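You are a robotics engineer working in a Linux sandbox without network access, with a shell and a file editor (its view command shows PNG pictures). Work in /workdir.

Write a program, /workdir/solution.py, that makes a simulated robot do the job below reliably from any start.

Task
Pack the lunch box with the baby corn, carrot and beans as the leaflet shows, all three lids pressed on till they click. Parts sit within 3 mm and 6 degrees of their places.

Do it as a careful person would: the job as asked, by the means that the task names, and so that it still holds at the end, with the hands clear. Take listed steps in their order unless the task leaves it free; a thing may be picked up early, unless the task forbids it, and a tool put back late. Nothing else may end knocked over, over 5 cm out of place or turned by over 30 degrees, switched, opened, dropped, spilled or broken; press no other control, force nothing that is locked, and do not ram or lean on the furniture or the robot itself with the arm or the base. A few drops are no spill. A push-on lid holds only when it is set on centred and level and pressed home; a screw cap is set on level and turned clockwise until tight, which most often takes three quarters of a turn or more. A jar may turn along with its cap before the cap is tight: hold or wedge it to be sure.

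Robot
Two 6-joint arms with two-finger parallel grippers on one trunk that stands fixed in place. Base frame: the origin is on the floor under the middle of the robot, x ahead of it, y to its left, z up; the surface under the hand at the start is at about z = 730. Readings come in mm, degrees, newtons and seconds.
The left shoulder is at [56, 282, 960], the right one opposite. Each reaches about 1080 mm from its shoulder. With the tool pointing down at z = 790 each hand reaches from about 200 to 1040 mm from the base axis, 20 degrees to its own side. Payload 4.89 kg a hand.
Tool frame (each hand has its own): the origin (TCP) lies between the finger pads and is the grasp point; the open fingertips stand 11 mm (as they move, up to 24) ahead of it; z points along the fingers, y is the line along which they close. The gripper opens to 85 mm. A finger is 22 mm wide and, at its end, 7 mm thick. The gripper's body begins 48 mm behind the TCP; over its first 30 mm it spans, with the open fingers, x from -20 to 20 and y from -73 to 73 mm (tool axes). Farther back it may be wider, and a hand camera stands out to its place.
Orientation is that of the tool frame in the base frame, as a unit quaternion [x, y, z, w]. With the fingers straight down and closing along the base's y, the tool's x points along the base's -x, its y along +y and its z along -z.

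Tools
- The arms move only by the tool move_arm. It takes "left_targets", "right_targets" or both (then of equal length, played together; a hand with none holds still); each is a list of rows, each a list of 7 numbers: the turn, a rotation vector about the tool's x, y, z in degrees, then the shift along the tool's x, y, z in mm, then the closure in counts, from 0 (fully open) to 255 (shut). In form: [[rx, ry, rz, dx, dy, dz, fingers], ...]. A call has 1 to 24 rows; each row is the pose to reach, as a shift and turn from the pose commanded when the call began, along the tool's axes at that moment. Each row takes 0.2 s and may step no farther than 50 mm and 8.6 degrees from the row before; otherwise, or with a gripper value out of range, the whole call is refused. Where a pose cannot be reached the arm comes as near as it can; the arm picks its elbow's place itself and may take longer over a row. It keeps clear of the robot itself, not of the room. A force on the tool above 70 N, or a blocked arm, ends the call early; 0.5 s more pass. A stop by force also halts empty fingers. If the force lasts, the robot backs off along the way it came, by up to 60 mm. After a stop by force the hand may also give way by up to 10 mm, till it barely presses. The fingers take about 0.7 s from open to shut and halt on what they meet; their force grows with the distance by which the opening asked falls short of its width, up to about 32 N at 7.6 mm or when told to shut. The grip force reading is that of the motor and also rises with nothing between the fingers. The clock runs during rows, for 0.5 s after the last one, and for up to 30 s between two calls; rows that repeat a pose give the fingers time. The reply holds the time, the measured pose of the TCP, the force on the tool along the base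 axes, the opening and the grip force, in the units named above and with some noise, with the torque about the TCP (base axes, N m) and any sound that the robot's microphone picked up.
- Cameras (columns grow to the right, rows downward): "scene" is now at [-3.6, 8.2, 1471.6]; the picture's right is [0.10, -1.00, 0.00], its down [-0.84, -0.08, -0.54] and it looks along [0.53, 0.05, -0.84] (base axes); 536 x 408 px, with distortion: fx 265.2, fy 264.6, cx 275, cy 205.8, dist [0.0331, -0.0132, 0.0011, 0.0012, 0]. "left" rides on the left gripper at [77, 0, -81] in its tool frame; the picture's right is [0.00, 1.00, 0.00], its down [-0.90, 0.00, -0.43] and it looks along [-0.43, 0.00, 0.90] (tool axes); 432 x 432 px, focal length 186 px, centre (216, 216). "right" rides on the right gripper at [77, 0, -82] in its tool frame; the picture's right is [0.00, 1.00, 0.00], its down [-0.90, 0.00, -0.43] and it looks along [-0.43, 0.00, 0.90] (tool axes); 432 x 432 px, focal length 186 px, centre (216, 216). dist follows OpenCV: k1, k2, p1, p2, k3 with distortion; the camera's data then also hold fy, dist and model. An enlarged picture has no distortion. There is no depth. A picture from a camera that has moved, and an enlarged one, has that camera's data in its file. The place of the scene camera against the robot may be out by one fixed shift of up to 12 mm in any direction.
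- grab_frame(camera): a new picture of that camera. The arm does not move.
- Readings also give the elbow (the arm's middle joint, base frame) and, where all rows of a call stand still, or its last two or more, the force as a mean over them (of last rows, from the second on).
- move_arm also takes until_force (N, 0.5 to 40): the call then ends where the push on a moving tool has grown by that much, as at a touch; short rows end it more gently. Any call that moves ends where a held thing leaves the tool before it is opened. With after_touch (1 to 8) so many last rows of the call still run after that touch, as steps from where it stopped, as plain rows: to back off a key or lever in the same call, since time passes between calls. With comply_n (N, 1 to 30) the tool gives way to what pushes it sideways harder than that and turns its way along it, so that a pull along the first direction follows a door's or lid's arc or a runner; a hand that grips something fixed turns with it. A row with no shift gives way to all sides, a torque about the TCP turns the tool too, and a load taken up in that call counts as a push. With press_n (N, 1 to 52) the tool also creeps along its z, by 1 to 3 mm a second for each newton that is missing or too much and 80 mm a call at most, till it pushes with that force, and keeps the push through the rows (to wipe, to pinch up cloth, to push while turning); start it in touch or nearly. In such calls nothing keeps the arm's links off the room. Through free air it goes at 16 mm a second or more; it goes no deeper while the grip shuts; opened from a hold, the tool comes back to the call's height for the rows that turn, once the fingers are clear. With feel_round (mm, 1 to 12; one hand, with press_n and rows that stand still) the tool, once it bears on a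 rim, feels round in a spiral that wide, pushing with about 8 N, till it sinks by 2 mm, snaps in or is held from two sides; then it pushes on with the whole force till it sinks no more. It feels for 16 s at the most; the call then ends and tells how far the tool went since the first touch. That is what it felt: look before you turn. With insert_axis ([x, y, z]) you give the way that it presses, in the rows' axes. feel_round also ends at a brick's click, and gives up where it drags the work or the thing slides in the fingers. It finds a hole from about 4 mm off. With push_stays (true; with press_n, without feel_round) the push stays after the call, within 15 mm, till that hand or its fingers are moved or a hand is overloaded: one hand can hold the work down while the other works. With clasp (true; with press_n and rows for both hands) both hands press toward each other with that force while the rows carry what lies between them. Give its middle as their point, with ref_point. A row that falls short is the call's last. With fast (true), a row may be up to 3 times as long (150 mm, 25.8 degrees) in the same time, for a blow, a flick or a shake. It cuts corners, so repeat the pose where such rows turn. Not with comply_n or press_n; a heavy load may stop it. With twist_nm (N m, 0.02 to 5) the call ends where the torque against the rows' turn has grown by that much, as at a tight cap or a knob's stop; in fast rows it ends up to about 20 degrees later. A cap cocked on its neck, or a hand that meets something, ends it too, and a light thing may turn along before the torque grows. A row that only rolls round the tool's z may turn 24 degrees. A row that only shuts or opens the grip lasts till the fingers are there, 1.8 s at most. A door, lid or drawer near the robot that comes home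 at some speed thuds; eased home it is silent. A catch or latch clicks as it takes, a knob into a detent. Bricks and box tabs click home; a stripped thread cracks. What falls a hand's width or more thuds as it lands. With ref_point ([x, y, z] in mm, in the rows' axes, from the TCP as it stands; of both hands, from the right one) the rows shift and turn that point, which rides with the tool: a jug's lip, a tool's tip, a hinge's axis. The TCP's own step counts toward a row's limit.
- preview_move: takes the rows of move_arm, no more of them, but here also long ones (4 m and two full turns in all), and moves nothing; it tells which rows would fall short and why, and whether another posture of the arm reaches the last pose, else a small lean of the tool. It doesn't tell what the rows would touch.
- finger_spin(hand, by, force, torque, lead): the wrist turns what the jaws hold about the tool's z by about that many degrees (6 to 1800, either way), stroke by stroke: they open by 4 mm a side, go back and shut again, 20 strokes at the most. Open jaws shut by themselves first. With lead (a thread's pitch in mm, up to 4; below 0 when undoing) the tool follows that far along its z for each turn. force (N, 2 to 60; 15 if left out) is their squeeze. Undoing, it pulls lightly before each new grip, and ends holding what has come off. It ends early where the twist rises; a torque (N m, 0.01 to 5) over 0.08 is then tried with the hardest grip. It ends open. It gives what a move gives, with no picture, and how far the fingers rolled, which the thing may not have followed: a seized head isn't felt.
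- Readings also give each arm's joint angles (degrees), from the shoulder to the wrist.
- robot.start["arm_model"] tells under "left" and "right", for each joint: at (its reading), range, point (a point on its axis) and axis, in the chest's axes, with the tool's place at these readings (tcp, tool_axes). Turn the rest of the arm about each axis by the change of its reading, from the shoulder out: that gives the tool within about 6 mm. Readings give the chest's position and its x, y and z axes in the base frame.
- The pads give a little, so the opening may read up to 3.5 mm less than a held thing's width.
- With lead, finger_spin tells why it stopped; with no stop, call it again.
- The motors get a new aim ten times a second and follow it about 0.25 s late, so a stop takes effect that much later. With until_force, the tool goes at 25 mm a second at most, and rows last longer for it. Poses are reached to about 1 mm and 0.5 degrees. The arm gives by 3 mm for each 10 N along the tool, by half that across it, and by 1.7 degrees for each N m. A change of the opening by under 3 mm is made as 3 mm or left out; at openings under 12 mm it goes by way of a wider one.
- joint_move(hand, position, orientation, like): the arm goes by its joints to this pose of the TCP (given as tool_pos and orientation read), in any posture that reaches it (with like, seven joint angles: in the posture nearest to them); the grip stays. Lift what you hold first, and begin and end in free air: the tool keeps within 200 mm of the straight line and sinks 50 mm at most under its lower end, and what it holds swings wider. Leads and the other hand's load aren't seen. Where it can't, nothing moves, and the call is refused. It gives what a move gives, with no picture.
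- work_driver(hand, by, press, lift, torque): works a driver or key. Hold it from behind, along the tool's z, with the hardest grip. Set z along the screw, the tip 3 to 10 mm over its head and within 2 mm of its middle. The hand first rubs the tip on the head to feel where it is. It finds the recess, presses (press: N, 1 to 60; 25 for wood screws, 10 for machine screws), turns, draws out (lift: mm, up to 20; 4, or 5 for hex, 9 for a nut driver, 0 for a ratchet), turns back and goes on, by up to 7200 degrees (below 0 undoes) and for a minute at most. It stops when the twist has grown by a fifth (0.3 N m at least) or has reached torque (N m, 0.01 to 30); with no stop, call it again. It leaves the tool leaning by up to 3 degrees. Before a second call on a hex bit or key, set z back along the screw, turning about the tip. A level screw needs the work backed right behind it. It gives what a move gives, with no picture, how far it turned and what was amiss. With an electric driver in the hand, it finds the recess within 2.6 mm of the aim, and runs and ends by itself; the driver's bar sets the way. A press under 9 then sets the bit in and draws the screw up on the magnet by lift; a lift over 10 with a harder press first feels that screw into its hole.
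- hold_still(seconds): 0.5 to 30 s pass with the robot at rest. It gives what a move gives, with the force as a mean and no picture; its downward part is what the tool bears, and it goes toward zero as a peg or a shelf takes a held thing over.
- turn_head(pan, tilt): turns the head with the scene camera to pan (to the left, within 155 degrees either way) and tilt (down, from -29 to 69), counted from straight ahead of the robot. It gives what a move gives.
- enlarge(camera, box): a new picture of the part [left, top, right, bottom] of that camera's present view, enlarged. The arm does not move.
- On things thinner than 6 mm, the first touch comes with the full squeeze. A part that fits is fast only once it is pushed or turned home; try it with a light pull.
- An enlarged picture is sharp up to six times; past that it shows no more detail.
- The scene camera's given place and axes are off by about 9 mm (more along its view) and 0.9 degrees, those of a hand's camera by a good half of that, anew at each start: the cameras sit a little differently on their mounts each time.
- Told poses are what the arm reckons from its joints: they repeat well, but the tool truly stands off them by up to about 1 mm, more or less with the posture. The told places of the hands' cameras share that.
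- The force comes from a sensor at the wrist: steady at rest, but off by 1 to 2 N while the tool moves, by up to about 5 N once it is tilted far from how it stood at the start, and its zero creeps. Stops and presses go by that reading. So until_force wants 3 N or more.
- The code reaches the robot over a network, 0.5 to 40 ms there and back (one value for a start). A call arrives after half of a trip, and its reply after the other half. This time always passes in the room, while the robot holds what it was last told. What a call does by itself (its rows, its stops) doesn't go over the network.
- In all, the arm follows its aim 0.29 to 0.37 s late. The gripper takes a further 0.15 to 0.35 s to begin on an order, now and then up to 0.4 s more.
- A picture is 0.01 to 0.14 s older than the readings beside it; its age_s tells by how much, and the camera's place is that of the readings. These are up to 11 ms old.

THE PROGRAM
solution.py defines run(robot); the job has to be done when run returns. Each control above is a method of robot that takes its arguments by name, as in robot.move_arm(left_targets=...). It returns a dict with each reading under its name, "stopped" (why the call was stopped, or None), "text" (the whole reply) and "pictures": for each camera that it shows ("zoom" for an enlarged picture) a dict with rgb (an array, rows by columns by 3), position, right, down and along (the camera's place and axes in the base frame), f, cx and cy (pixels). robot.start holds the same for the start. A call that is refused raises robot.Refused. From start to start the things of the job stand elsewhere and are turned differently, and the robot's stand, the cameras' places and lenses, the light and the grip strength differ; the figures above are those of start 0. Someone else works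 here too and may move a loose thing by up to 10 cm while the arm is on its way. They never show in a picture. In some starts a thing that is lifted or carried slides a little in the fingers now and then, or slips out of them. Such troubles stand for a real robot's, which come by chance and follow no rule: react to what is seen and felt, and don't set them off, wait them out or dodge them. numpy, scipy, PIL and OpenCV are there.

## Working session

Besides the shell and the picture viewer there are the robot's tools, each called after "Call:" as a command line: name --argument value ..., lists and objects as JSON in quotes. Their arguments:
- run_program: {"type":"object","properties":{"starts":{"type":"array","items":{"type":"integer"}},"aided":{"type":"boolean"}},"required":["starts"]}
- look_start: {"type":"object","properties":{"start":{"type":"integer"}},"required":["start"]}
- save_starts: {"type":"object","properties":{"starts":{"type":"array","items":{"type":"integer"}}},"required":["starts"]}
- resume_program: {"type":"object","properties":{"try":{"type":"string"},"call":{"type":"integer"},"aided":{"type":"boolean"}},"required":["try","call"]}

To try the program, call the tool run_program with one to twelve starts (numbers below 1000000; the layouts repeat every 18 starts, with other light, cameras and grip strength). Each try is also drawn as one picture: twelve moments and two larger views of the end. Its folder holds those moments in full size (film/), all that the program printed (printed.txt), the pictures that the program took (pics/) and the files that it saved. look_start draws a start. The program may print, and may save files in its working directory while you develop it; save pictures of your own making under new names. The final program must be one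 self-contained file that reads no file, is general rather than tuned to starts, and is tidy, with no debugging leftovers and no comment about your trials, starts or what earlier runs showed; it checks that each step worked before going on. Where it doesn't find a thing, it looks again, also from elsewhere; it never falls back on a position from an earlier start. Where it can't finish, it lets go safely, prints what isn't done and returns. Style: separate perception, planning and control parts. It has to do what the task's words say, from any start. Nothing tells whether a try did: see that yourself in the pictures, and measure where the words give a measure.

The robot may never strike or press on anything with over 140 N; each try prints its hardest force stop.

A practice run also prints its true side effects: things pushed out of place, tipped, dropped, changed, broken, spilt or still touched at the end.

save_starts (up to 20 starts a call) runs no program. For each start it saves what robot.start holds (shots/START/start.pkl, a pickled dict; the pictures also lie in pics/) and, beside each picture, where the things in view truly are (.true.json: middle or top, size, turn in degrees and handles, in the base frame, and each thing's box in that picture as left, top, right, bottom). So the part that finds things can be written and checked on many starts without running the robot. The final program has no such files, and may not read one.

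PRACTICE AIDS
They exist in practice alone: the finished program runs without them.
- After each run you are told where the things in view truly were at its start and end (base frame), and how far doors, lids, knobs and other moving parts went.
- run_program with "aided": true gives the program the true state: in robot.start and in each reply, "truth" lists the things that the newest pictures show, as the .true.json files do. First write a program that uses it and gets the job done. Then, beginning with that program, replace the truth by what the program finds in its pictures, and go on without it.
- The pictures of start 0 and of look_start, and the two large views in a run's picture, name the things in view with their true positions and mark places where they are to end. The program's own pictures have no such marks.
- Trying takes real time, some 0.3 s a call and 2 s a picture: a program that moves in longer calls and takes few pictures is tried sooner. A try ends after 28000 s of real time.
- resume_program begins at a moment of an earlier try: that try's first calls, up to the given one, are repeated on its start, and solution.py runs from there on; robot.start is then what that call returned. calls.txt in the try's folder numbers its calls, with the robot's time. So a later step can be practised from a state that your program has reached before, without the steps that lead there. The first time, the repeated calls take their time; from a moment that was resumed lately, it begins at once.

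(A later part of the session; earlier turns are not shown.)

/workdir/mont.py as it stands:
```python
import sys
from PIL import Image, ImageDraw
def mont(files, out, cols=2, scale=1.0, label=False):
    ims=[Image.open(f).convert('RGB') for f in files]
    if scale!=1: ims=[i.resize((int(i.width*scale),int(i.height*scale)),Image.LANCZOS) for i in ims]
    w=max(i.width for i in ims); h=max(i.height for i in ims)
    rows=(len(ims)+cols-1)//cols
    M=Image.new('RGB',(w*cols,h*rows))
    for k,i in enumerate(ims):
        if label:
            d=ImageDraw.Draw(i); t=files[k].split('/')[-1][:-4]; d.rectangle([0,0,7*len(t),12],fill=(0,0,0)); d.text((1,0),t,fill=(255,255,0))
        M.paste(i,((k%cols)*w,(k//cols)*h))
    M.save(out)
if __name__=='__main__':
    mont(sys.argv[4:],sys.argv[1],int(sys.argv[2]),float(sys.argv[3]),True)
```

View /workdir/tmp/a.png

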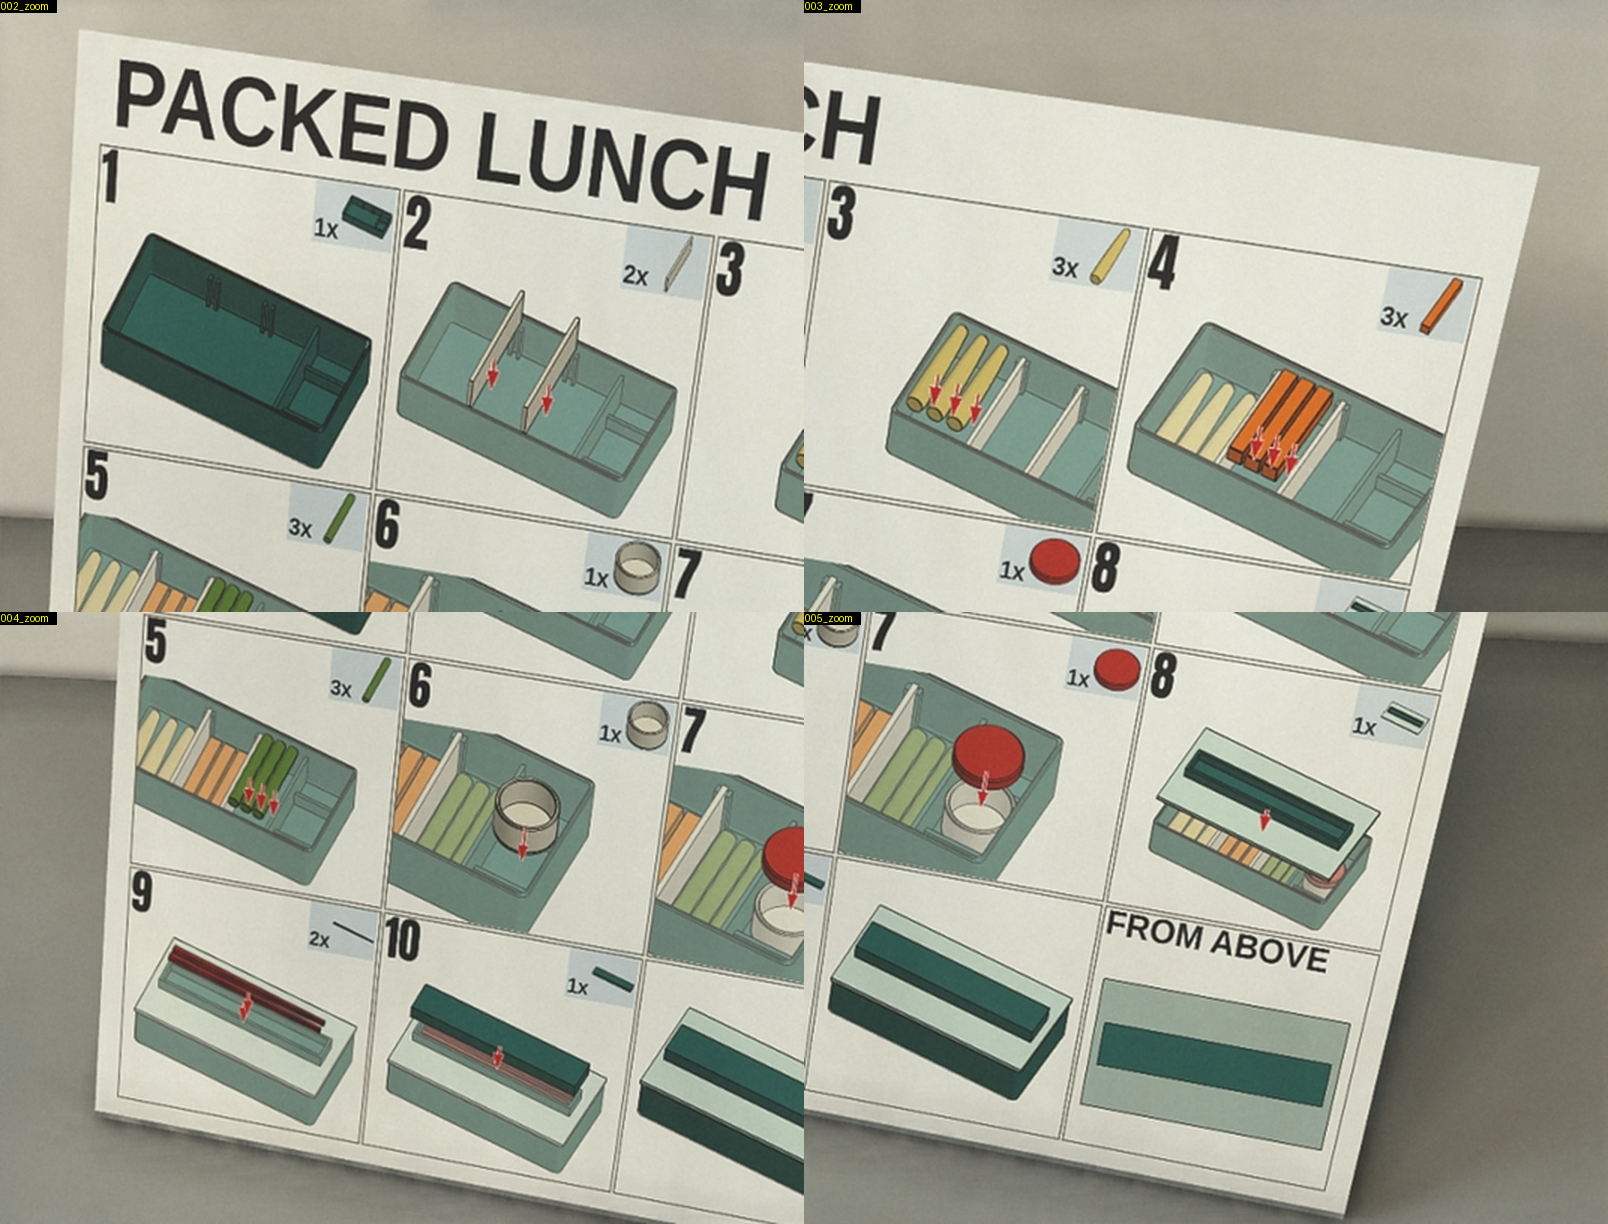

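View /workdir/tmp/b.png

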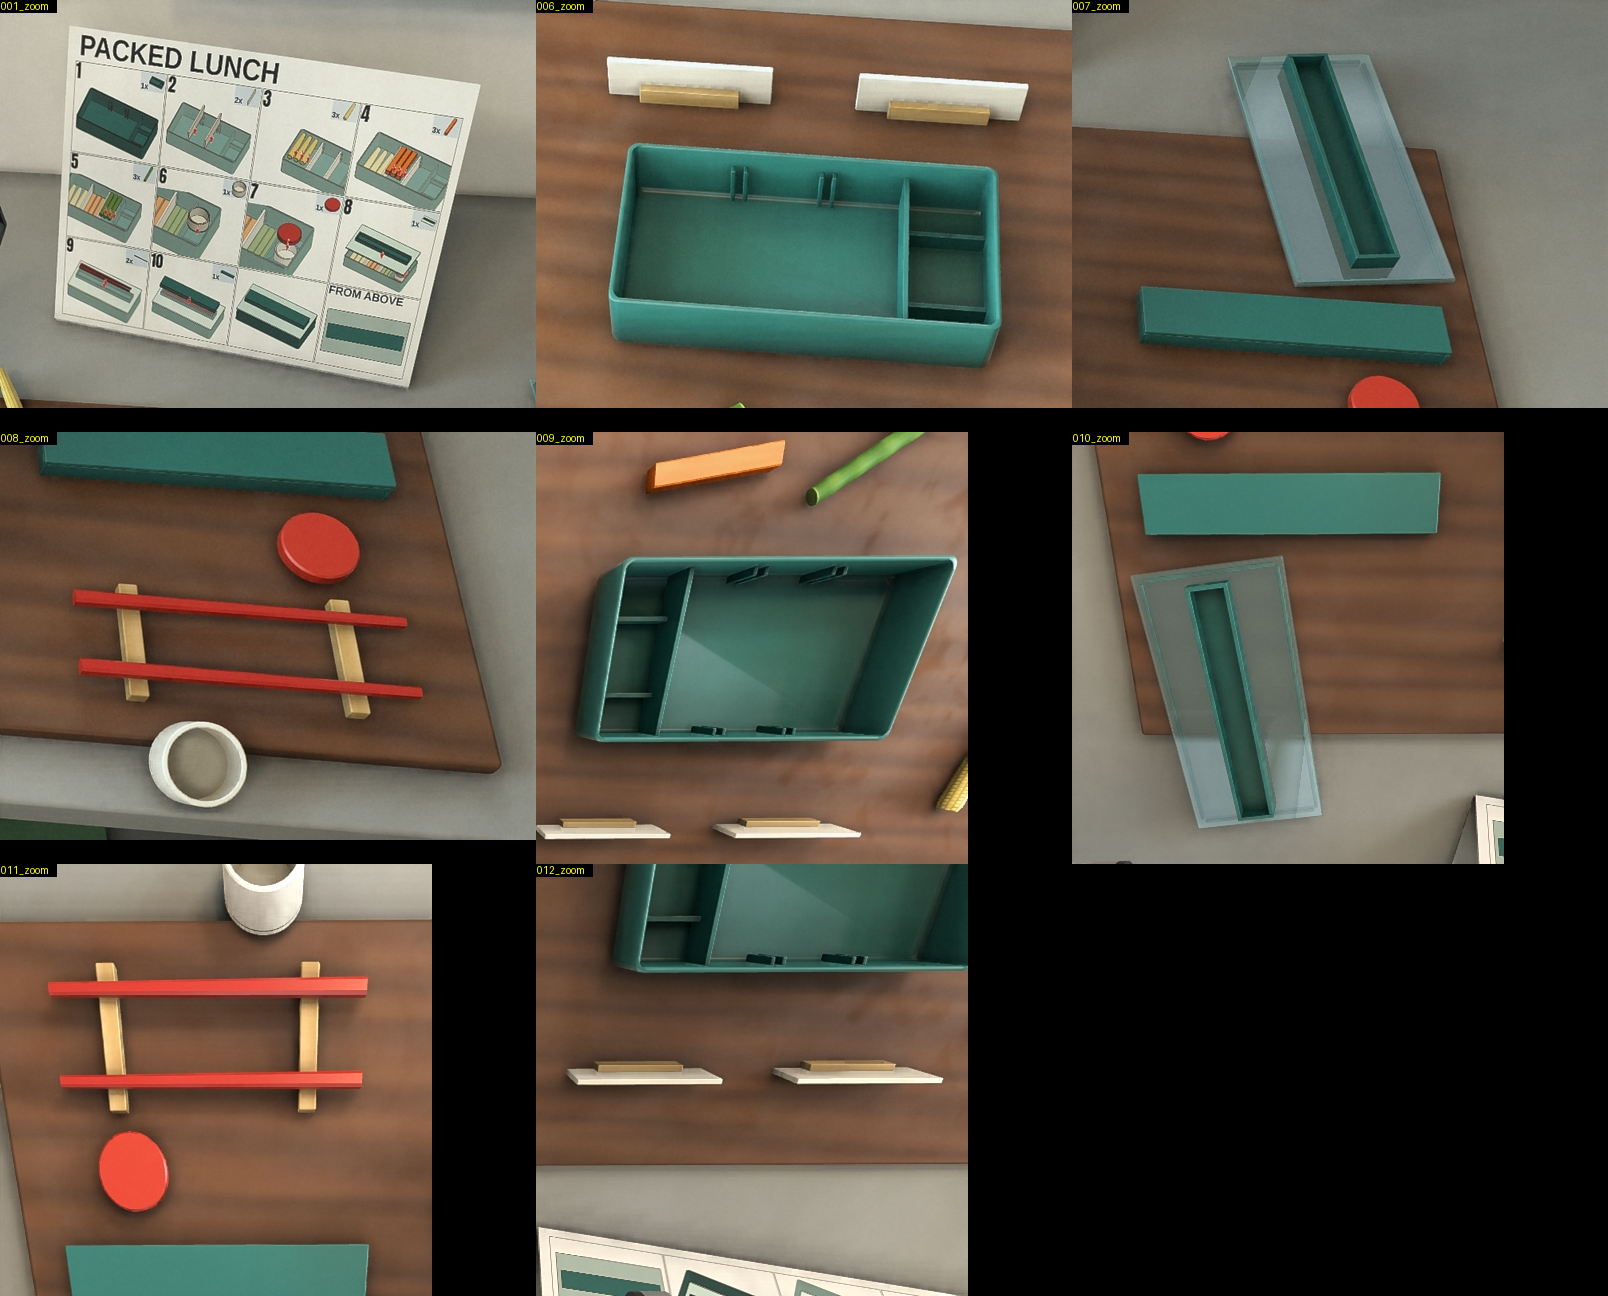

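```bash
cd /workdir; cat > t1.py <<'EOF'
import json,pickle
from PIL import Image, ImageDraw
ims=[]
for s in range(18):
    st=pickle.load(open(f'shots/{s}/start.pkl','rb'))
    im=Image.fromarray(st['pictures']['scene']['rgb']).crop((100,20,480,300)).resize((532,392),Image.LANCZOS)
    ImageDraw.Draw(im).text((3,3),str(s),fill=(255,0,0))
    ims.append(im)
    print(s,st['left_tool_pos'],st['right_tool_pos'],st['head pan, tilt'],st['chest position'], st['left_orientation'],st['right_orientation'],{k:(v['rgb'].shape[:2],v['f']) for k,v in st['pictures'].items()})
for j in range(2):
    M=Image.new('RGB',(532*3,392*3))
    for k in range(9): M.paste(ims[j*9+k],((k%3)*532,(k//3)*392))
    M.save(f'tmp/s{j}.png')
EOF
python3 t1.py
```

```text
0 [530.2, 273.3, 1022.6] [570.2, -263.2, 1073.9] [5.6, 57.5] [-0.1, 0.0, 960.1] [0.003, 1.0, -0.001, 0.0] [0.0, 1.0, 0.0, 0.0] {'scene': ((408, 536), 265.2), 'right': ((432, 432), 185.5), 'left': ((432, 432), 185.5)}
1 [549.5, 110.7, 1087.3] [620.3, -392.1, 1059.0] [-7.4, 55.3] [-0.2, -0.1, 960.1] [0.0, 1.0, 0.0, 0.0] [-0.001, 1.0, 0.001, 0.0] {'scene': ((408, 536), 234.4), 'right': ((432, 432), 185.5), 'left': ((432, 432), 185.5)}
2 [550.4, 109.7, 1038.7] [495.6, -262.3, 1086.8] [-5.4, 55.7] [-0.0, -0.0, 960.2] [0.001, 1.0, 0.001, 0.001] [0.0, 1.0, 0.0, 0.0] {'scene': ((408, 536), 249.4), 'right': ((432, 432), 185.5), 'left': ((432, 432), 185.5)}
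3 [602.0, 231.7, 1093.8] [657.4, -187.2, 1034.1] [2.7, 48.7] [0.0, 0.1, 960.0] [0.0, 1.0, 0.0, 0.0] [0.0, 1.0, 0.0, 0.0] {'scene': ((408, 536), 275.0), 'right': ((432, 432), 185.5), 'left': ((432, 432), 185.5)}
4 [597.8, 251.4, 1028.9] [521.8, -202.2, 1054.3] [-3.2, 56.8] [0.1, 0.0, 959.9] [0.0, 1.0, -0.001, 0.0] [-0.001, 1.0, -0.001, -0.001] {'scene': ((408, 536), 277.7), 'right': ((432, 432), 185.5), 'left': ((432, 432), 185.5)}
5 [509.6, 234.1, 1094.3] [630.0, -283.6, 1077.1] [-2.4, 49.2] [-0.1, -0.2, 960.0] [-0.001, 1.0, 0.0, 0.0] [0.0, 1.0, 0.0, 0.0] {'scene': ((408, 536), 214.5), 'right': ((432, 432), 185.5), 'left': ((432, 432), 185.5)}
6 [594.4, 183.1, 1077.6] [567.9, -321.3, 1019.4] [-5.8, 56.1] [0.0, 0.0, 960.0] [0.0, 1.0, 0.0, 0.0] [0.0, 1.0, 0.0, 0.0] {'scene': ((408, 536), 226.4), 'right': ((432, 432), 185.5), 'left': ((432, 432), 185.5)}
7 [546.8, 245.4, 1031.8] [566.2, -225.5, 998.7] [2.3, 58.5] [0.0, 0.1, 960.0] [0.0, 1.0, 0.0, 0.0] [0.0, 1.0, 0.0, 0.0] {'scene': ((408, 536), 247.2), 'right': ((432, 432), 185.5), 'left': ((432, 432), 185.5)}
8 [624.9, 344.1, 1020.8] [533.4, -172.2, 997.6] [1.0, 43.0] [0.1, -0.1, 960.0] [-0.001, 1.0, 0.0, 0.0] [0.0, 1.0, 0.0, 0.0] {'scene': ((408, 536), 277.9), 'right': ((432, 432), 185.5), 'left': ((432, 432), 185.5)}
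9 [498.2, 340.8, 1077.4] [544.4, -133.1, 1080.4] [9.7, 54.6] [0.0, 0.2, 960.0] [-0.001, 1.0, 0.0, -0.001] [0.0, 1.0, 0.0, 0.0] {'scene': ((408, 536), 229.2), 'right': ((432, 432), 185.5), 'left': ((432, 432), 185.5)}
10 [509.7, 420.4, 1084.8] [559.6, -32.4, 986.1] [11.5, 54.4] [-0.2, -0.0, 960.0] [-0.001, 1.0, 0.0, 0.001] [0.0, 1.0, 0.0, 0.0] {'scene': ((408, 536), 262.5), 'right': ((432, 432), 185.5), 'left': ((432, 432), 185.5)}
11 [597.9, 420.0, 1071.1] [528.9, -185.2, 1081.4] [0.9, 51.5] [-0.1, -0.1, 960.0] [0.0, 1.0, 0.0, 0.0] [0.001, 1.0, 0.0, 0.0] {'scene': ((408, 536), 266.3), 'right': ((432, 432), 185.5), 'left': ((432, 432), 185.5)}
12 [567.8, 379.8, 1085.9] [643.6, -167.0, 1060.0] [2.1, 39.1] [0.0, 0.0, 959.9] [0.0, 1.0, 0.0, 0.0] [0.001, 1.0, 0.0, 0.0] {'scene': ((408, 536), 235.1), 'right': ((432, 432), 185.5), 'left': ((432, 432), 185.5)}
13 [596.5, 371.3, 1051.9] [600.4, -147.7, 1009.1] [5.3, 54.2] [-0.1, -0.1, 960.0] [0.0, 1.0, 0.0, 0.0] [0.0, 1.0, 0.001, 0.0] {'scene': ((408, 536), 266.3), 'right': ((432, 432), 185.5), 'left': ((432, 432), 185.5)}
14 [615.1, 170.3, 1088.1] [686.4, -372.7, 1057.6] [-4.4, 50.9] [0.0, 0.0, 959.8] [-0.002, 1.0, -0.005, -0.001] [-0.001, 1.0, -0.001, 0.0] {'scene': ((408, 536), 231.9), 'right': ((432, 432), 185.5), 'left': ((432, 432), 185.5)}
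15 [500.5, 252.3, 1062.1] [587.2, -194.9, 1075.5] [0.6, 52.4] [-0.1, -0.1, 960.1] [0.0, 1.0, 0.0, 0.0] [0.0, 1.0, 0.0, 0.0] {'scene': ((408, 536), 226.8), 'right': ((432, 432), 185.5), 'left': ((432, 432), 185.5)}
16 [607.1, 192.2, 1054.4] [573.3, -241.5, 1059.1] [-5.4, 53.3] [0.1, -0.0, 959.9] [0.0, 1.0, 0.0, 0.0] [0.0, 1.0, 0.0, 0.0] {'scene': ((408, 536), 238.8), 'right': ((432, 432), 185.5), 'left': ((432, 432), 185.5)}
17 [625.9, 151.9, 1065.4] [604.2, -363.6, 1054.1] [-6.7, 50.0] [0.0, 0.0, 960.2] [0.0, 1.0, 0.0, 0.0] [0.0, 1.0, -0.002, 0.001] {'scene': ((408, 536), 255.5), 'right': ((432, 432), 185.5), 'left': ((432, 432), 185.5)}
```

View /workdir/tmp/s0.png

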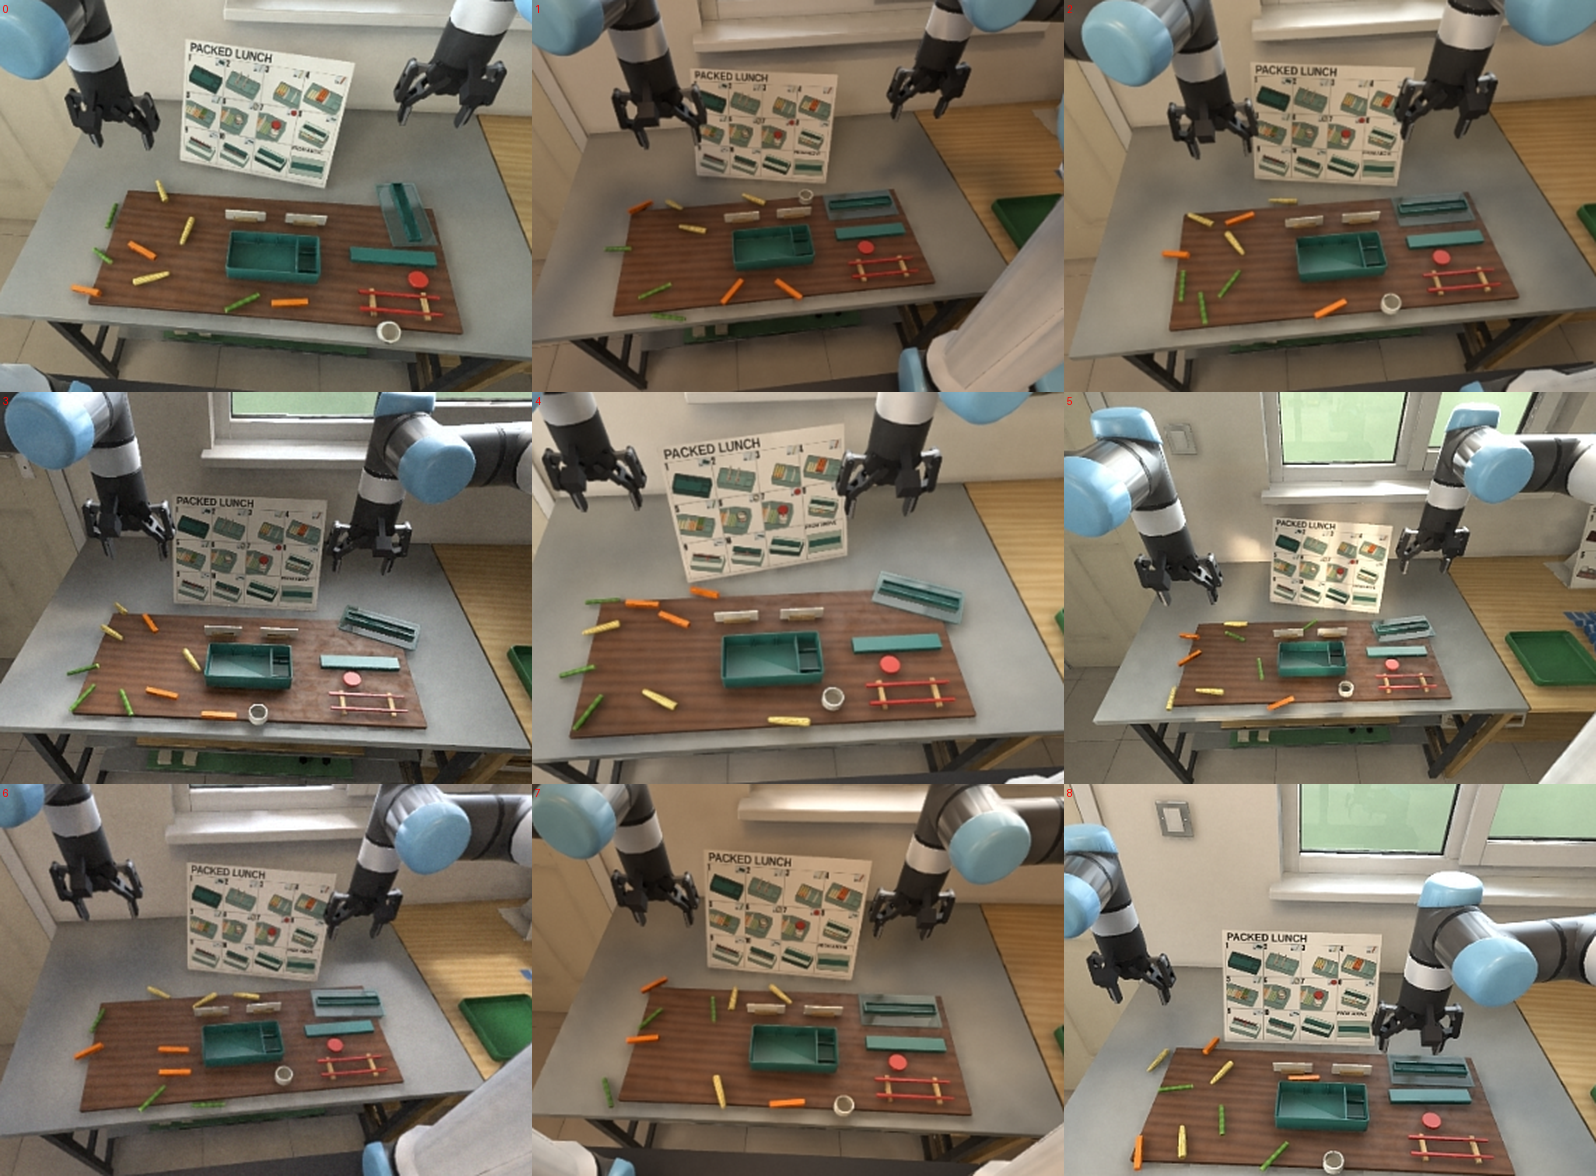

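View /workdir/tmp/s1.png

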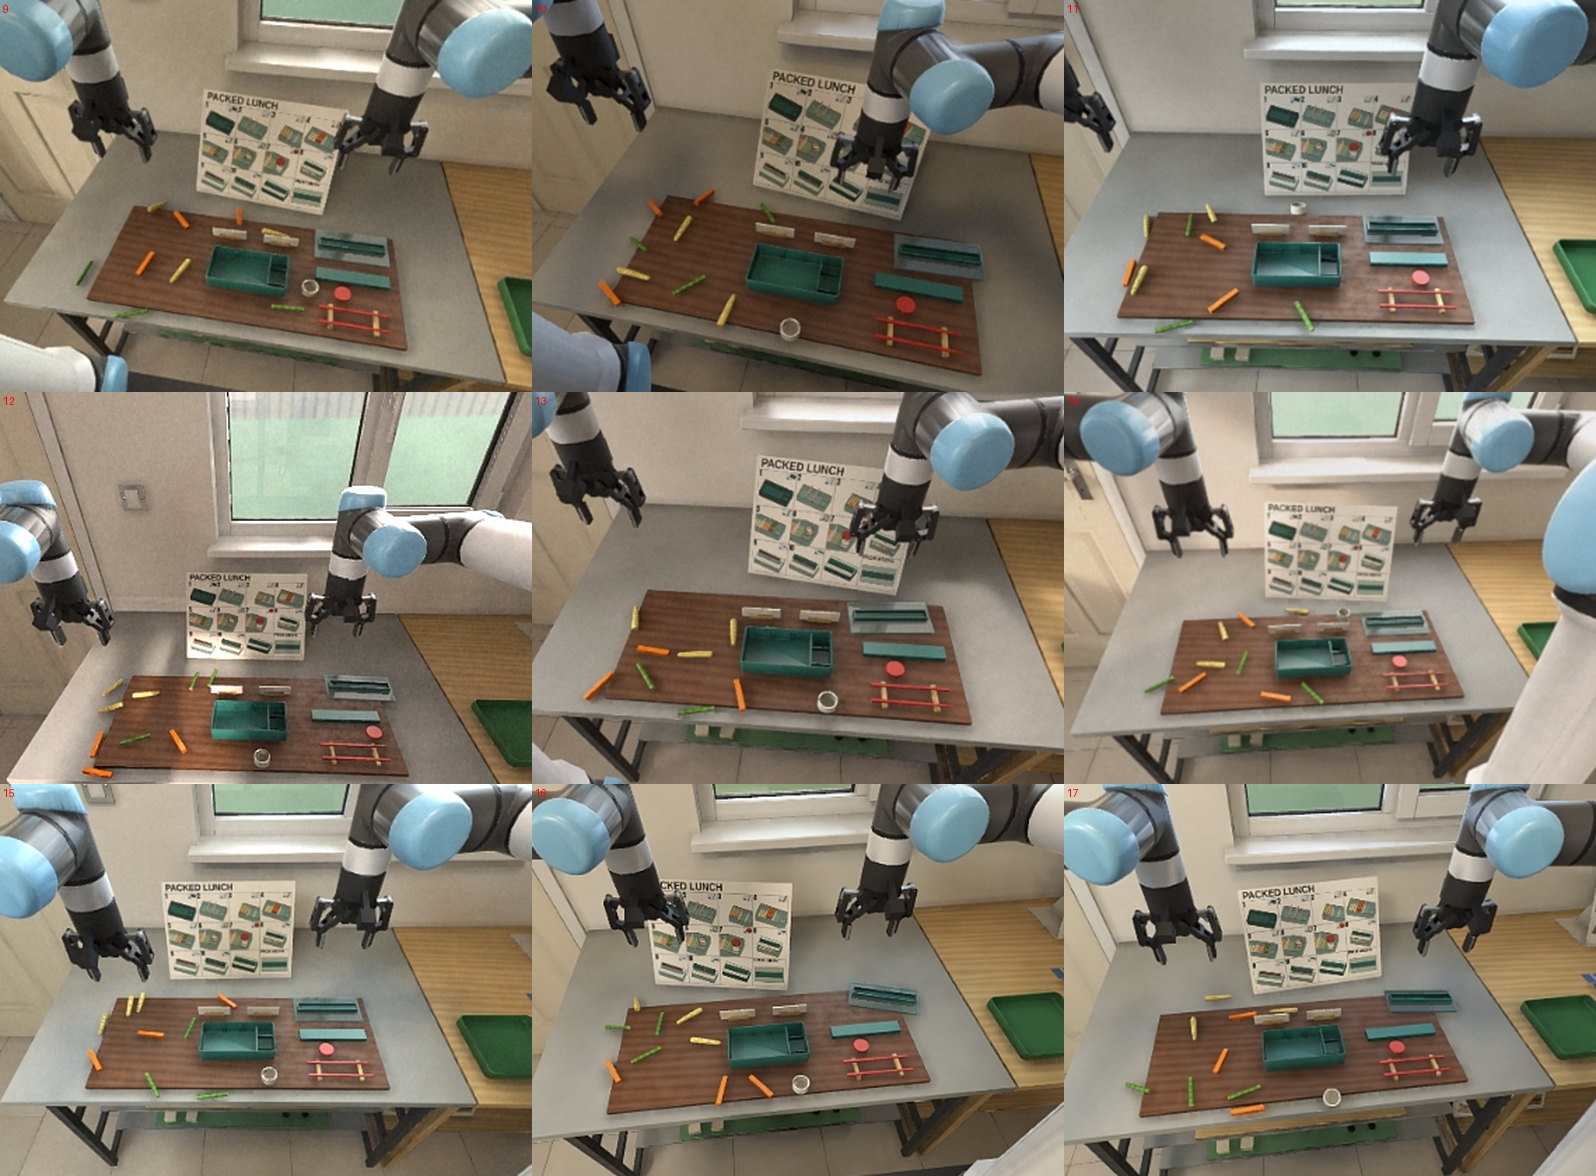

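```bash
cd /workdir; cat > t2.py <<'EOF'
import json,pickle
ab={'divider':'D','baby corn cob':'corn','carrot baton':'car','trimmed bean':'bean','sauce pot':'pot','short chopstick':'ch','sauce pot lid':'plid','lunch box lid':'LID'}
for s in range(18):
    T={}
    for c in ('scene','left','right'):
        for t in json.load(open(f'shots/{s}/pics/000_{c}.true.json'))['things']:
            T[(t['name'],tuple(t['centre']))]=t
    print(s,len(T),'; '.join(f"{ab.get(t['name'],t['name'])} {int(t['centre'][0])},{int(t['centre'][1])},{int(t['centre'][2])} y{int(t['yaw'])}"+(f" t{t['tilt']}" if t['tilt']>1 else '') for k,t in sorted(T.items())))
    if s==0: sizes=set()
    sizes|={(t['name'],tuple(t['size'])) for t in T.values()}
print(sizes)
EOF
python3 t2.py
```

```text
0 16 corn 404,251,749 y-67; corn 542,195,749 y171; corn 672,286,749 y27; car 361,390,745 y76 t15; car 367,-61,748 y-82; car 475,290,748 y63; D 597,-95,757 y0; D 597,55,757 y0; LID 646,-342,752 y7; pot 319,-265,748 y-138 t24; plid 449,-344,748 y179; ch 365,-295,754 y-90; ch 405,-295,754 y-90; bean 360,41,747 y-57; bean 455,382,747 y-128 t21; bean 585,401,735 y0 t180
1 16 corn 627,147,749 y69; corn 723,-33,749 y54; corn 727,203,748 y-138 t23; car 400,-96,748 y44; car 410,42,748 y-40; car 733,304,745 y133 t18; D 647,-145,757 y0; D 647,5,757 y0; LID 663,-345,752 y-90; pot 707,-190,753 y43; plid 503,-320,748 y-90; ch 415,-345,754 y-90; ch 455,-345,754 y-90; bean 366,197,735 y-104 t90; bean 435,232,747 y112; bean 583,347,743 y-105 t13
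2 16 corn 551,137,749 y-149; corn 642,231,749 y56; corn 697,7,737 y79 t44; car 343,-81,748 y-68; car 534,285,747 y-111 t17; car 632,125,748 y-70; D 597,-195,757 y0; D 597,-45,757 y0; LID 613,-395,752 y-90; pot 339,-217,753 y109; plid 453,-370,748 y-90; ch 365,-395,754 y-90; ch 405,-395,754 y-90; bean 377,207,747 y12; bean 434,148,747 y-35; bean 440,259,747 y2
3 16 corn 646,176,749 y-144; corn 735,405,749 y-122; corn 843,415,743 y39 t18; car 487,92,748 y89; car 541,232,748 y-103; car 776,311,748 y-144; D 747,-45,757 y0; D 747,105,757 y0; LID 792,-319,752 y68; pot 490,4,753 y0; plid 603,-220,748 y-90; ch 515,-245,754 y-90; ch 555,-245,754 y-90; bean 512,310,747 y32; bean 522,415,747 y156; bean 608,445,744 y102 t13
4 16 corn 289,-46,749 y82; corn 352,213,749 y59; corn 537,362,749 y106; car 553,199,748 y-118; car 604,278,748 y-98; car 636,135,744 y-116 t21; D 547,-95,757 y0; D 547,55,757 y0; LID 588,-378,752 y-113; pot 329,-138,753 y-84; plid 403,-270,748 y-90; ch 315,-295,754 y-90; ch 355,-295,754 y-90; bean 331,349,747 y-29; bean 430,394,744 y96 t13; bean 630,381,735 y-88
5 16 corn 512,390,737 y4 t90; corn 523,282,749 y81; corn 809,243,749 y85; car 476,73,745 y-72 t31; car 652,369,748 y-46; car 756,395,745 y-112 t13; D 747,-95,757 y0; D 747,55,757 y0; LID 765,-341,752 y-83; pot 513,-115,753 y-47; plid 603,-270,748 y-90; ch 515,-295,754 y-90; ch 555,-295,754 y-90; bean 602,141,747 y-169; bean 748,237,747 y-121; bean 794,-17,747 y-45
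6 16 corn 647,24,749 y123; corn 656,-100,749 y73; corn 701,161,737 y-124 t90; car 411,107,748 y86; car 480,111,748 y82; car 497,332,748 y103 t18; D 597,-145,757 y0; D 597,5,757 y0; LID 600,-397,752 y85; pot 372,-165,753 y88; plid 453,-320,748 y-90; ch 365,-345,754 y-90; ch 405,-345,754 y-90; bean 320,28,735 y86 t42; bean 346,159,747 y-44; bean 601,325,747 y-17
7 16 corn 309,147,749 y-160; corn 586,146,749 y-3; corn 604,18,749 y-134; car 288,-8,748 y-83; car 444,358,748 y99; car 633,378,736 y131; D 547,-95,757 y0; D 547,55,757 y0; LID 563,-295,752 y-90; pot 285,-134,753 y53; plid 403,-270,748 y-90; ch 315,-295,754 y-90; ch 355,-295,754 y-90; bean 304,410,735 y-151 t42; bean 509,356,747 y-35; bean 548,196,747 y-170
8 16 corn 477,280,749 y16; corn 677,235,749 y152; corn 724,414,737 y160 t90; car 446,363,748 y16; car 668,25,748 y-85; car 780,283,746 y169 t16; D 697,-95,757 y0; D 697,55,757 y0; LID 713,-295,752 y-90; pot 436,-46,753 y-180; plid 553,-270,748 y-90; ch 465,-295,754 y-90; ch 505,-295,754 y-90; bean 449,77,747 y-37; bean 536,206,747 y13; bean 624,337,747 y-79
9 16 corn 451,263,749 y159; corn 627,22,749 y-98; corn 681,401,746 y-22 t21; car 458,363,748 y-11; car 632,311,748 y-136; car 680,142,746 y10 t15; D 597,5,757 y0; D 597,155,757 y0; LID 613,-195,752 y-90; pot 453,-85,753 y-90; plid 453,-170,748 y-90; ch 365,-195,754 y-90; ch 405,-195,754 y-90; bean 314,352,735 y-70 t138; bean 390,-34,747 y-87; bean 409,522,735 y-3 t42
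10 16 corn 359,209,749 y-6; corn 403,449,749 y-95; corn 558,389,749 y172; car 342,478,748 y56; car 616,490,745 y-134 t17; car 682,373,746 y165 t15; D 597,5,757 y0; D 597,155,757 y0; LID 607,-244,752 y92; pot 339,65,753 y-15; plid 453,-170,748 y-90; ch 365,-195,754 y-90; ch 405,-195,754 y-90; bean 402,313,747 y138; bean 491,482,747 y57 t20; bean 662,190,747 y-140
11 16 corn 527,405,749 y175; corn 717,446,737 y-165; corn 764,278,749 y26; car 474,195,748 y136; car 559,442,736 y4; car 655,252,748 y-120; D 697,-45,757 y0; D 697,105,757 y0; LID 713,-245,752 y-90; pot 790,36,748 y99 t22; plid 548,-267,748 y79; ch 465,-245,754 y-90; ch 505,-245,754 y-90; bean 413,298,735 y107 t180; bean 438,10,747 y28; bean 714,327,747 y-176
12 16 corn 676,454,743 y103 t15; corn 730,356,749 y-79; corn 767,478,737 y150 t90; car 468,412,736 y80; car 551,446,736 y3; car 559,224,748 y37; D 747,-45,757 y0; D 747,105,757 y0; LID 776,-311,752 y-92; pot 508,-5,753 y-15; plid 601,-313,748 y5; ch 515,-245,754 y-90; ch 555,-245,754 y-90; bean 563,342,747 y112; bean 796,216,747 y-7; bean 812,157,747 y-11
13 16 corn 509,250,749 y94; corn 582,168,749 y-171; corn 614,426,749 y15; car 408,128,748 y-162; car 410,448,743 y-35 t16; car 512,351,748 y83; D 647,-45,757 y0; D 647,105,757 y0; LID 664,-222,752 y-86; pot 402,-65,753 y-28; plid 503,-220,748 y-90; ch 415,-245,754 y-90; ch 455,-245,754 y-90; bean 369,220,735 y102; bean 441,350,747 y40; bean 601,50,747 y-97
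14 16 corn 578,218,749 y81; corn 709,197,749 y18; corn 799,-35,737 y79 t179; car 458,36,748 y75; car 518,258,748 y131; car 752,127,748 y-141; D 697,-145,757 y0; D 697,5,757 y0; LID 713,-345,752 y-90; pot 754,-186,753 y-36; plid 553,-320,748 y-90; ch 465,-345,754 y-90; ch 505,-345,754 y-90; bean 464,-61,747 y37; bean 522,349,743 y112 t12; bean 579,130,747 y-14
15 16 corn 659,447,737 y-178; corn 724,376,749 y-175; corn 741,345,749 y180; car 514,423,748 y36; car 609,287,748 y-97; car 747,68,748 y46; D 697,-45,757 y0; D 697,105,757 y0; LID 713,-245,752 y-90; pot 462,-55,753 y-52; plid 553,-220,748 y-90; ch 465,-245,754 y-90; ch 505,-245,754 y-90; bean 413,94,735 y98; bean 438,252,747 y-148; bean 635,175,747 y165
16 16 corn 566,146,749 y-103; corn 663,195,749 y123; corn 735,355,745 y18 t19; car 409,104,748 y-14; car 410,8,748 y-141; car 495,379,748 y30; D 647,-95,757 y0; D 647,55,757 y0; LID 674,-383,752 y72; pot 401,-91,753 y76; plid 503,-270,748 y-90; ch 415,-295,754 y-90; ch 455,-295,754 y-90; bean 539,303,747 y119; bean 644,278,747 y-5; bean 648,397,743 y72 t13
17 16 corn 744,224,749 y-172; corn 785,-31,749 y86; corn 883,164,737 y-89 t90; car 468,80,736 y93; car 616,145,748 y161; car 777,88,748 y96; D 747,-145,757 y0; D 747,5,757 y0; LID 780,-443,751 y-95 t4; pot 469,-121,748 y-151 t25; plid 603,-320,748 y-90; ch 515,-345,754 y-90; ch 555,-345,754 y-90; bean 512,86,747 y108; bean 532,214,747 y-174; bean 563,346,743 y59 t14
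{('lunch box lid', (206.0, 106.0, 21.0)), ('carrot baton', (78.0, 12.0, 12.0)), ('short chopstick', (170.0, 7.0, 7.0)), ('sauce pot', (41.0, 41.0, 23.0)), ('divider', (4.0, 99.0, 31.0)), ('sauce pot lid', (41.0, 41.0, 12.0)), ('baby corn cob', (82.0, 15.0, 14.0)), ('trimmed bean', (80.0, 11.0, 10.0))}
```

Call:
look_start --start 8

```text
clock: 0.0
left_tool_pos: [624.9, 344.1, 1020.8]
left_orientation: [-0.001, 1.0, 0.0, 0.0]
left_ft_force: [0.0, 0.0, 0.0]
left_torque: [0.0, 0.0, 0.0]
left_gripper_width: 85.3
left_gripper_force: 0.0
left_joint angles: [-6.0, 10.7, 0.0, 96.4, 107.1, 90.0, -5.9]
left_elbow: [139.1, 421.0, 1378.1]
right_tool_pos: [533.4, -172.2, 997.6]
right_orientation: [0.0, 1.0, 0.0, 0.0]
right_ft_force: [0.0, 0.0, 0.0]
right_torque: [0.0, 0.0, 0.0]
right_gripper_width: 85.3
right_gripper_force: 0.2
right_joint angles: [13.1, 7.0, 0.0, 104.3, 111.3, 90.0, 13.1]
right_elbow: [109.0, -401.1, 1382.0]
chest position: [0.1, -0.1, 960.0]
chest axes: [[1.0, 0.0, 0.0], [0.0, 1.0, 0.0], [0.0, 0.0, 1.0]]
head pan, tilt: [1.0, 43.0]
pictures: runs/003_start8/pics/000_scene.png, runs/003_start8/pics/000_right.png, runs/003_start8/pics/000_left.png
```

```bash
cd /workdir; python3 mont.py tmp/a.png 3 1.0 runs/003_start8/pics/000_*.png; python3 -c "
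import numpy, scipy, cv2, PIL; print(numpy.__version__, scipy.__version__, cv2.__version__, PIL.__version__)
try:
    import matplotlib; print('mpl')
except Exception as e: print(e)
"; which gcc g++ cc; cat runs/002_start0/calls.txt | head -3
```

```text
2.3.5 1.16.1 4.12.0 12.3.0
No module named 'matplotlib'
1 0.0 s enlarge
2 0.0 s enlarge
3 0.1 s enlargewhich: no gcc in (/usr/local/sbin:/usr/local/bin:/usr/sbin:/usr/bin:/sbin:/bin)
which: no g++ in (/usr/local/sbin:/usr/local/bin:/usr/sbin:/usr/bin:/sbin:/bin)
which: no cc in (/usr/local/sbin:/usr/local/bin:/usr/sbin:/usr/bin:/sbin:/bin)
```

View /workdir/tmp/a.png

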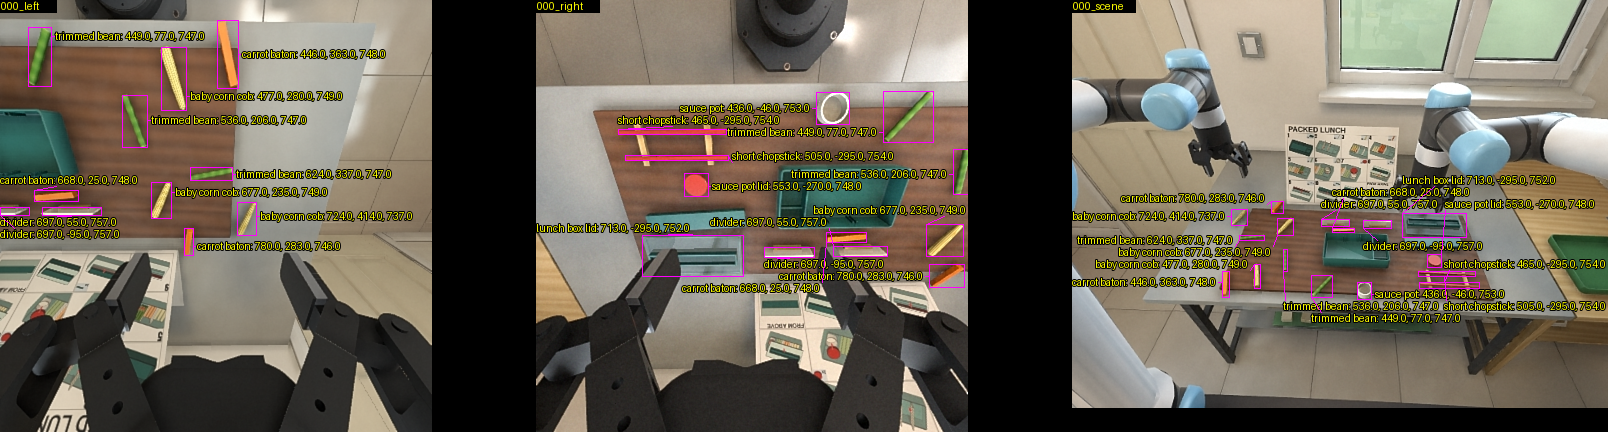

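```bash
cd /workdir; cat > devlib.py <<'EOF'
import numpy as np, pickle, os
from scipy.spatial.transform import Rotation as Rot, Slerp
R0=np.diag([-1.,1,-1])
def down(yaw=0,pitch=0,roll=0):
    return Rot.from_euler('z',yaw,degrees=True).as_matrix()@R0@Rot.from_euler('YX',[pitch,roll],degrees=True).as_matrix()
class Dev:
    def __init__(s,robot):
        s.r=robot; s.last=robot.start; s.log=[]
        s.cmd={h:s.pose(h) for h in ('left','right')}
        s.g={'left':0,'right':0}
    def pose(s,h,rep=None):
        rep=rep or s.last
        return np.array(rep[h+'_tool_pos'],float),Rot.from_quat(rep[h+'_orientation']).as_matrix()
    def go(s,h,p=None,R=None,g=None,step=40,hold=0,**kw):
        p0,Ra=s.cmd[h]
        p=p0 if p is None else np.array(p,float); R=Ra if R is None else R
        if g is not None: s.g[h]=g
        rv=Rot.from_matrix(Ra.T@R).as_rotvec(degrees=True)
        n=int(max(1,np.ceil(np.linalg.norm(p-p0)/step),np.ceil(np.linalg.norm(rv)/8)))
        P=[(p0+(p-p0)*k/n,Ra@Rot.from_rotvec(rv*k/n,degrees=True).as_matrix()) for k in range(1,n+1)]
        P+=[P[-1]]*hold
        while P:
            ch,P=P[:24],P[24:]
            pc,Rc=s.cmd[h]
            rows=[[*map(float,Rot.from_matrix(Rc.T@b).as_rotvec(degrees=True)),*map(float,Rc.T@(a-pc)),s.g[h]] for a,b in ch]
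            s.last=s.r.move_arm(**{h+'_targets':rows},**kw)
            s.cmd[h]=ch[-1]
            if s.last['stopped']:
                print('STOP',s.last['stopped']); s.cmd[h]=s.pose(h); break
        return s.last
    def err(s,h):
        p,R=s.pose(h); pc,Rc=s.cmd[h]
        return np.round(p-pc,2),np.round(Rot.from_matrix(R@Rc.T).as_rotvec(degrees=True),2)
    def pic(s,h,tag,box=None):
        rep=s.r.grab_frame(camera=h) if box is None else s.r.enlarge(camera=h,box=box)
        pic=list(rep['pictures'].values())[0]
        s.log.append(dict(tag=tag,hand=h,pic=pic,rep={k:v for k,v in rep.items() if k!='pictures'},last={k:v for k,v in s.last.items() if k!='pictures'}))
        return pic
    def save(s,name='log.pkl'):
        pickle.dump(s.log,open(name,'wb'))
    def aim(s,target,R,dist,pix=(216,150)):
        """TCP such that target is seen at pix at given distance"""
        right=np.array([0,1,0.]);dn=np.array([-.903,0,-.43]);al=np.array([-.43,0,.903])
        d=al+right*(pix[0]-216)/185.5+dn*(pix[1]-216)/185.5; d/=np.linalg.norm(d)
        return np.array(target)-R@(np.array([77,0,-81.5])+d*dist)
EOF
cat > solution.py <<'EOF'
from devlib import *
import time
def run(robot):
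    print(os.getcwd(), os.listdir('.'))
    D=Dev(robot); h='right'
    c=[482,-20,765]
    D.go('left',[450,400,1050])
    print(D.last['text'], D.last.keys(), D.last['pictures'].keys())
    for yaw,pitch,roll,dist in [(0,0,0,230),(0,0,0,170),(60,0,0,200),(90,0,0,230),(150,0,0,200),(0,20,0,200),(0,-20,0,200),(0,0,20,230),(0,0,-20,230),(-60,0,0,200),(-90,0,0,230),(-130,0,0,200)]:
        R=down(yaw,pitch,roll)
        t=time.time()
        D.go(h,D.aim(c,R,dist),R)
        t1=time.time()
        D.pic(h,'box',[76,10,356,290])
        print(yaw,pitch,roll,D.err(h),D.last['clock'],D.last['right_joint angles'],t1-t,time.time()-t1)
    print(D.log[-1]['rep'].keys())
    D.go(h,[560,-20,900],down(0))
    for g in (0,30,60,90,120,150,180,200,210,220,230,240,255):
        D.go(h,g=g)
        print(g,D.last['right_gripper_width'],D.last['right_gripper_force'],D.last['clock'])
        if g in (0,120,210,255): D.pic(h,'fingers')
    print(D.log[-1]['rep'].keys())
    D.save()
EOF
```

```text
(no output)
```

Call:
run_program --starts '[0]' --aided true

```text
start 0: the program crashed; ended at 0 s after 0 calls; force stops 0; side effects: none; picture: runs/004_start0/film.png
truly, at the start (base frame, mm): divider middle [597.0, 55.0, 757.0], turned 0.0 degrees; divider middle [597.0, -95.0, 757.0], turned 0.0 degrees; baby corn cob middle [404.0, 251.0, 749.0], turned -67.0 degrees; carrot baton middle [475.0, 290.0, 748.0], turned 63.0 degrees; trimmed bean middle [585.0, 401.0, 735.0], turned 0.0 degrees; baby corn cob middle [542.0, 195.0, 749.0], turned 171.0 degrees; carrot baton middle [361.0, 390.0, 745.0], turned 76.0 degrees; trimmed bean middle [360.0, 41.0, 747.0], turned -57.0 degrees; baby corn cob middle [672.0, 286.0, 749.0], turned 27.0 degrees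; carrot baton middle [367.0, -61.0, 748.0], turned -82.0 degrees; trimmed bean middle [455.0, 382.0, 747.0], turned -128.0 degrees; sauce pot middle [319.0, -265.0, 748.0], turned -138.0 degrees; short chopstick middle [365.0, -295.0, 754.0], turned -90.0 degrees; short chopstick middle [405.0, -295.0, 754.0], turned -90.0 degrees; sauce pot lid middle [449.0, -344.0, 748.0], turned 179.0 degrees; lunch box lid middle [646.0, -342.0, 752.0], turned 7.0 degrees
truly, at the end (base frame, mm): divider middle [597.0, 55.0, 757.0], turned 0.0 degrees; divider middle [597.0, -95.0, 757.0], turned 0.0 degrees; baby corn cob middle [404.0, 251.0, 749.0], turned -67.0 degrees; carrot baton middle [475.0, 290.0, 748.0], turned 63.0 degrees; trimmed bean middle [585.0, 401.0, 735.0], turned 0.0 degrees; baby corn cob middle [542.0, 195.0, 749.0], turned 171.0 degrees; carrot baton middle [361.0, 390.0, 745.0], turned 76.0 degrees; trimmed bean middle [360.0, 41.0, 747.0], turned -57.0 degrees; baby corn cob middle [672.0, 286.0, 749.0], turned 27.0 degrees; carrot baton middle [367.0, -61.0, 748.0], turned -82.0 degrees; trimmed bean middle [455.0, 382.0, 747.0], turned -128.0 degrees; sauce pot middle [319.0, -265.0, 748.0], turned -138.0 degrees; short chopstick middle [365.0, -295.0, 754.0], turned -90.0 degrees; short chopstick middle [405.0, -295.0, 754.0], turned -90.0 degrees; sauce pot lid middle [449.0, -344.0, 748.0], turned 179.0 degrees; lunch box lid middle [646.0, -342.0, 752.0], turned 7.0 degrees
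Traceback (most recent call last):
  File "solution.py", line 1, in <module>
    from devlib import *
ModuleNotFoundError: No module named 'devlib'
```

```bash
cd /workdir; sed 1d solution.py > exp1.py; cat devlib.py exp1.py > solution.py
```

```text
(no output)
```

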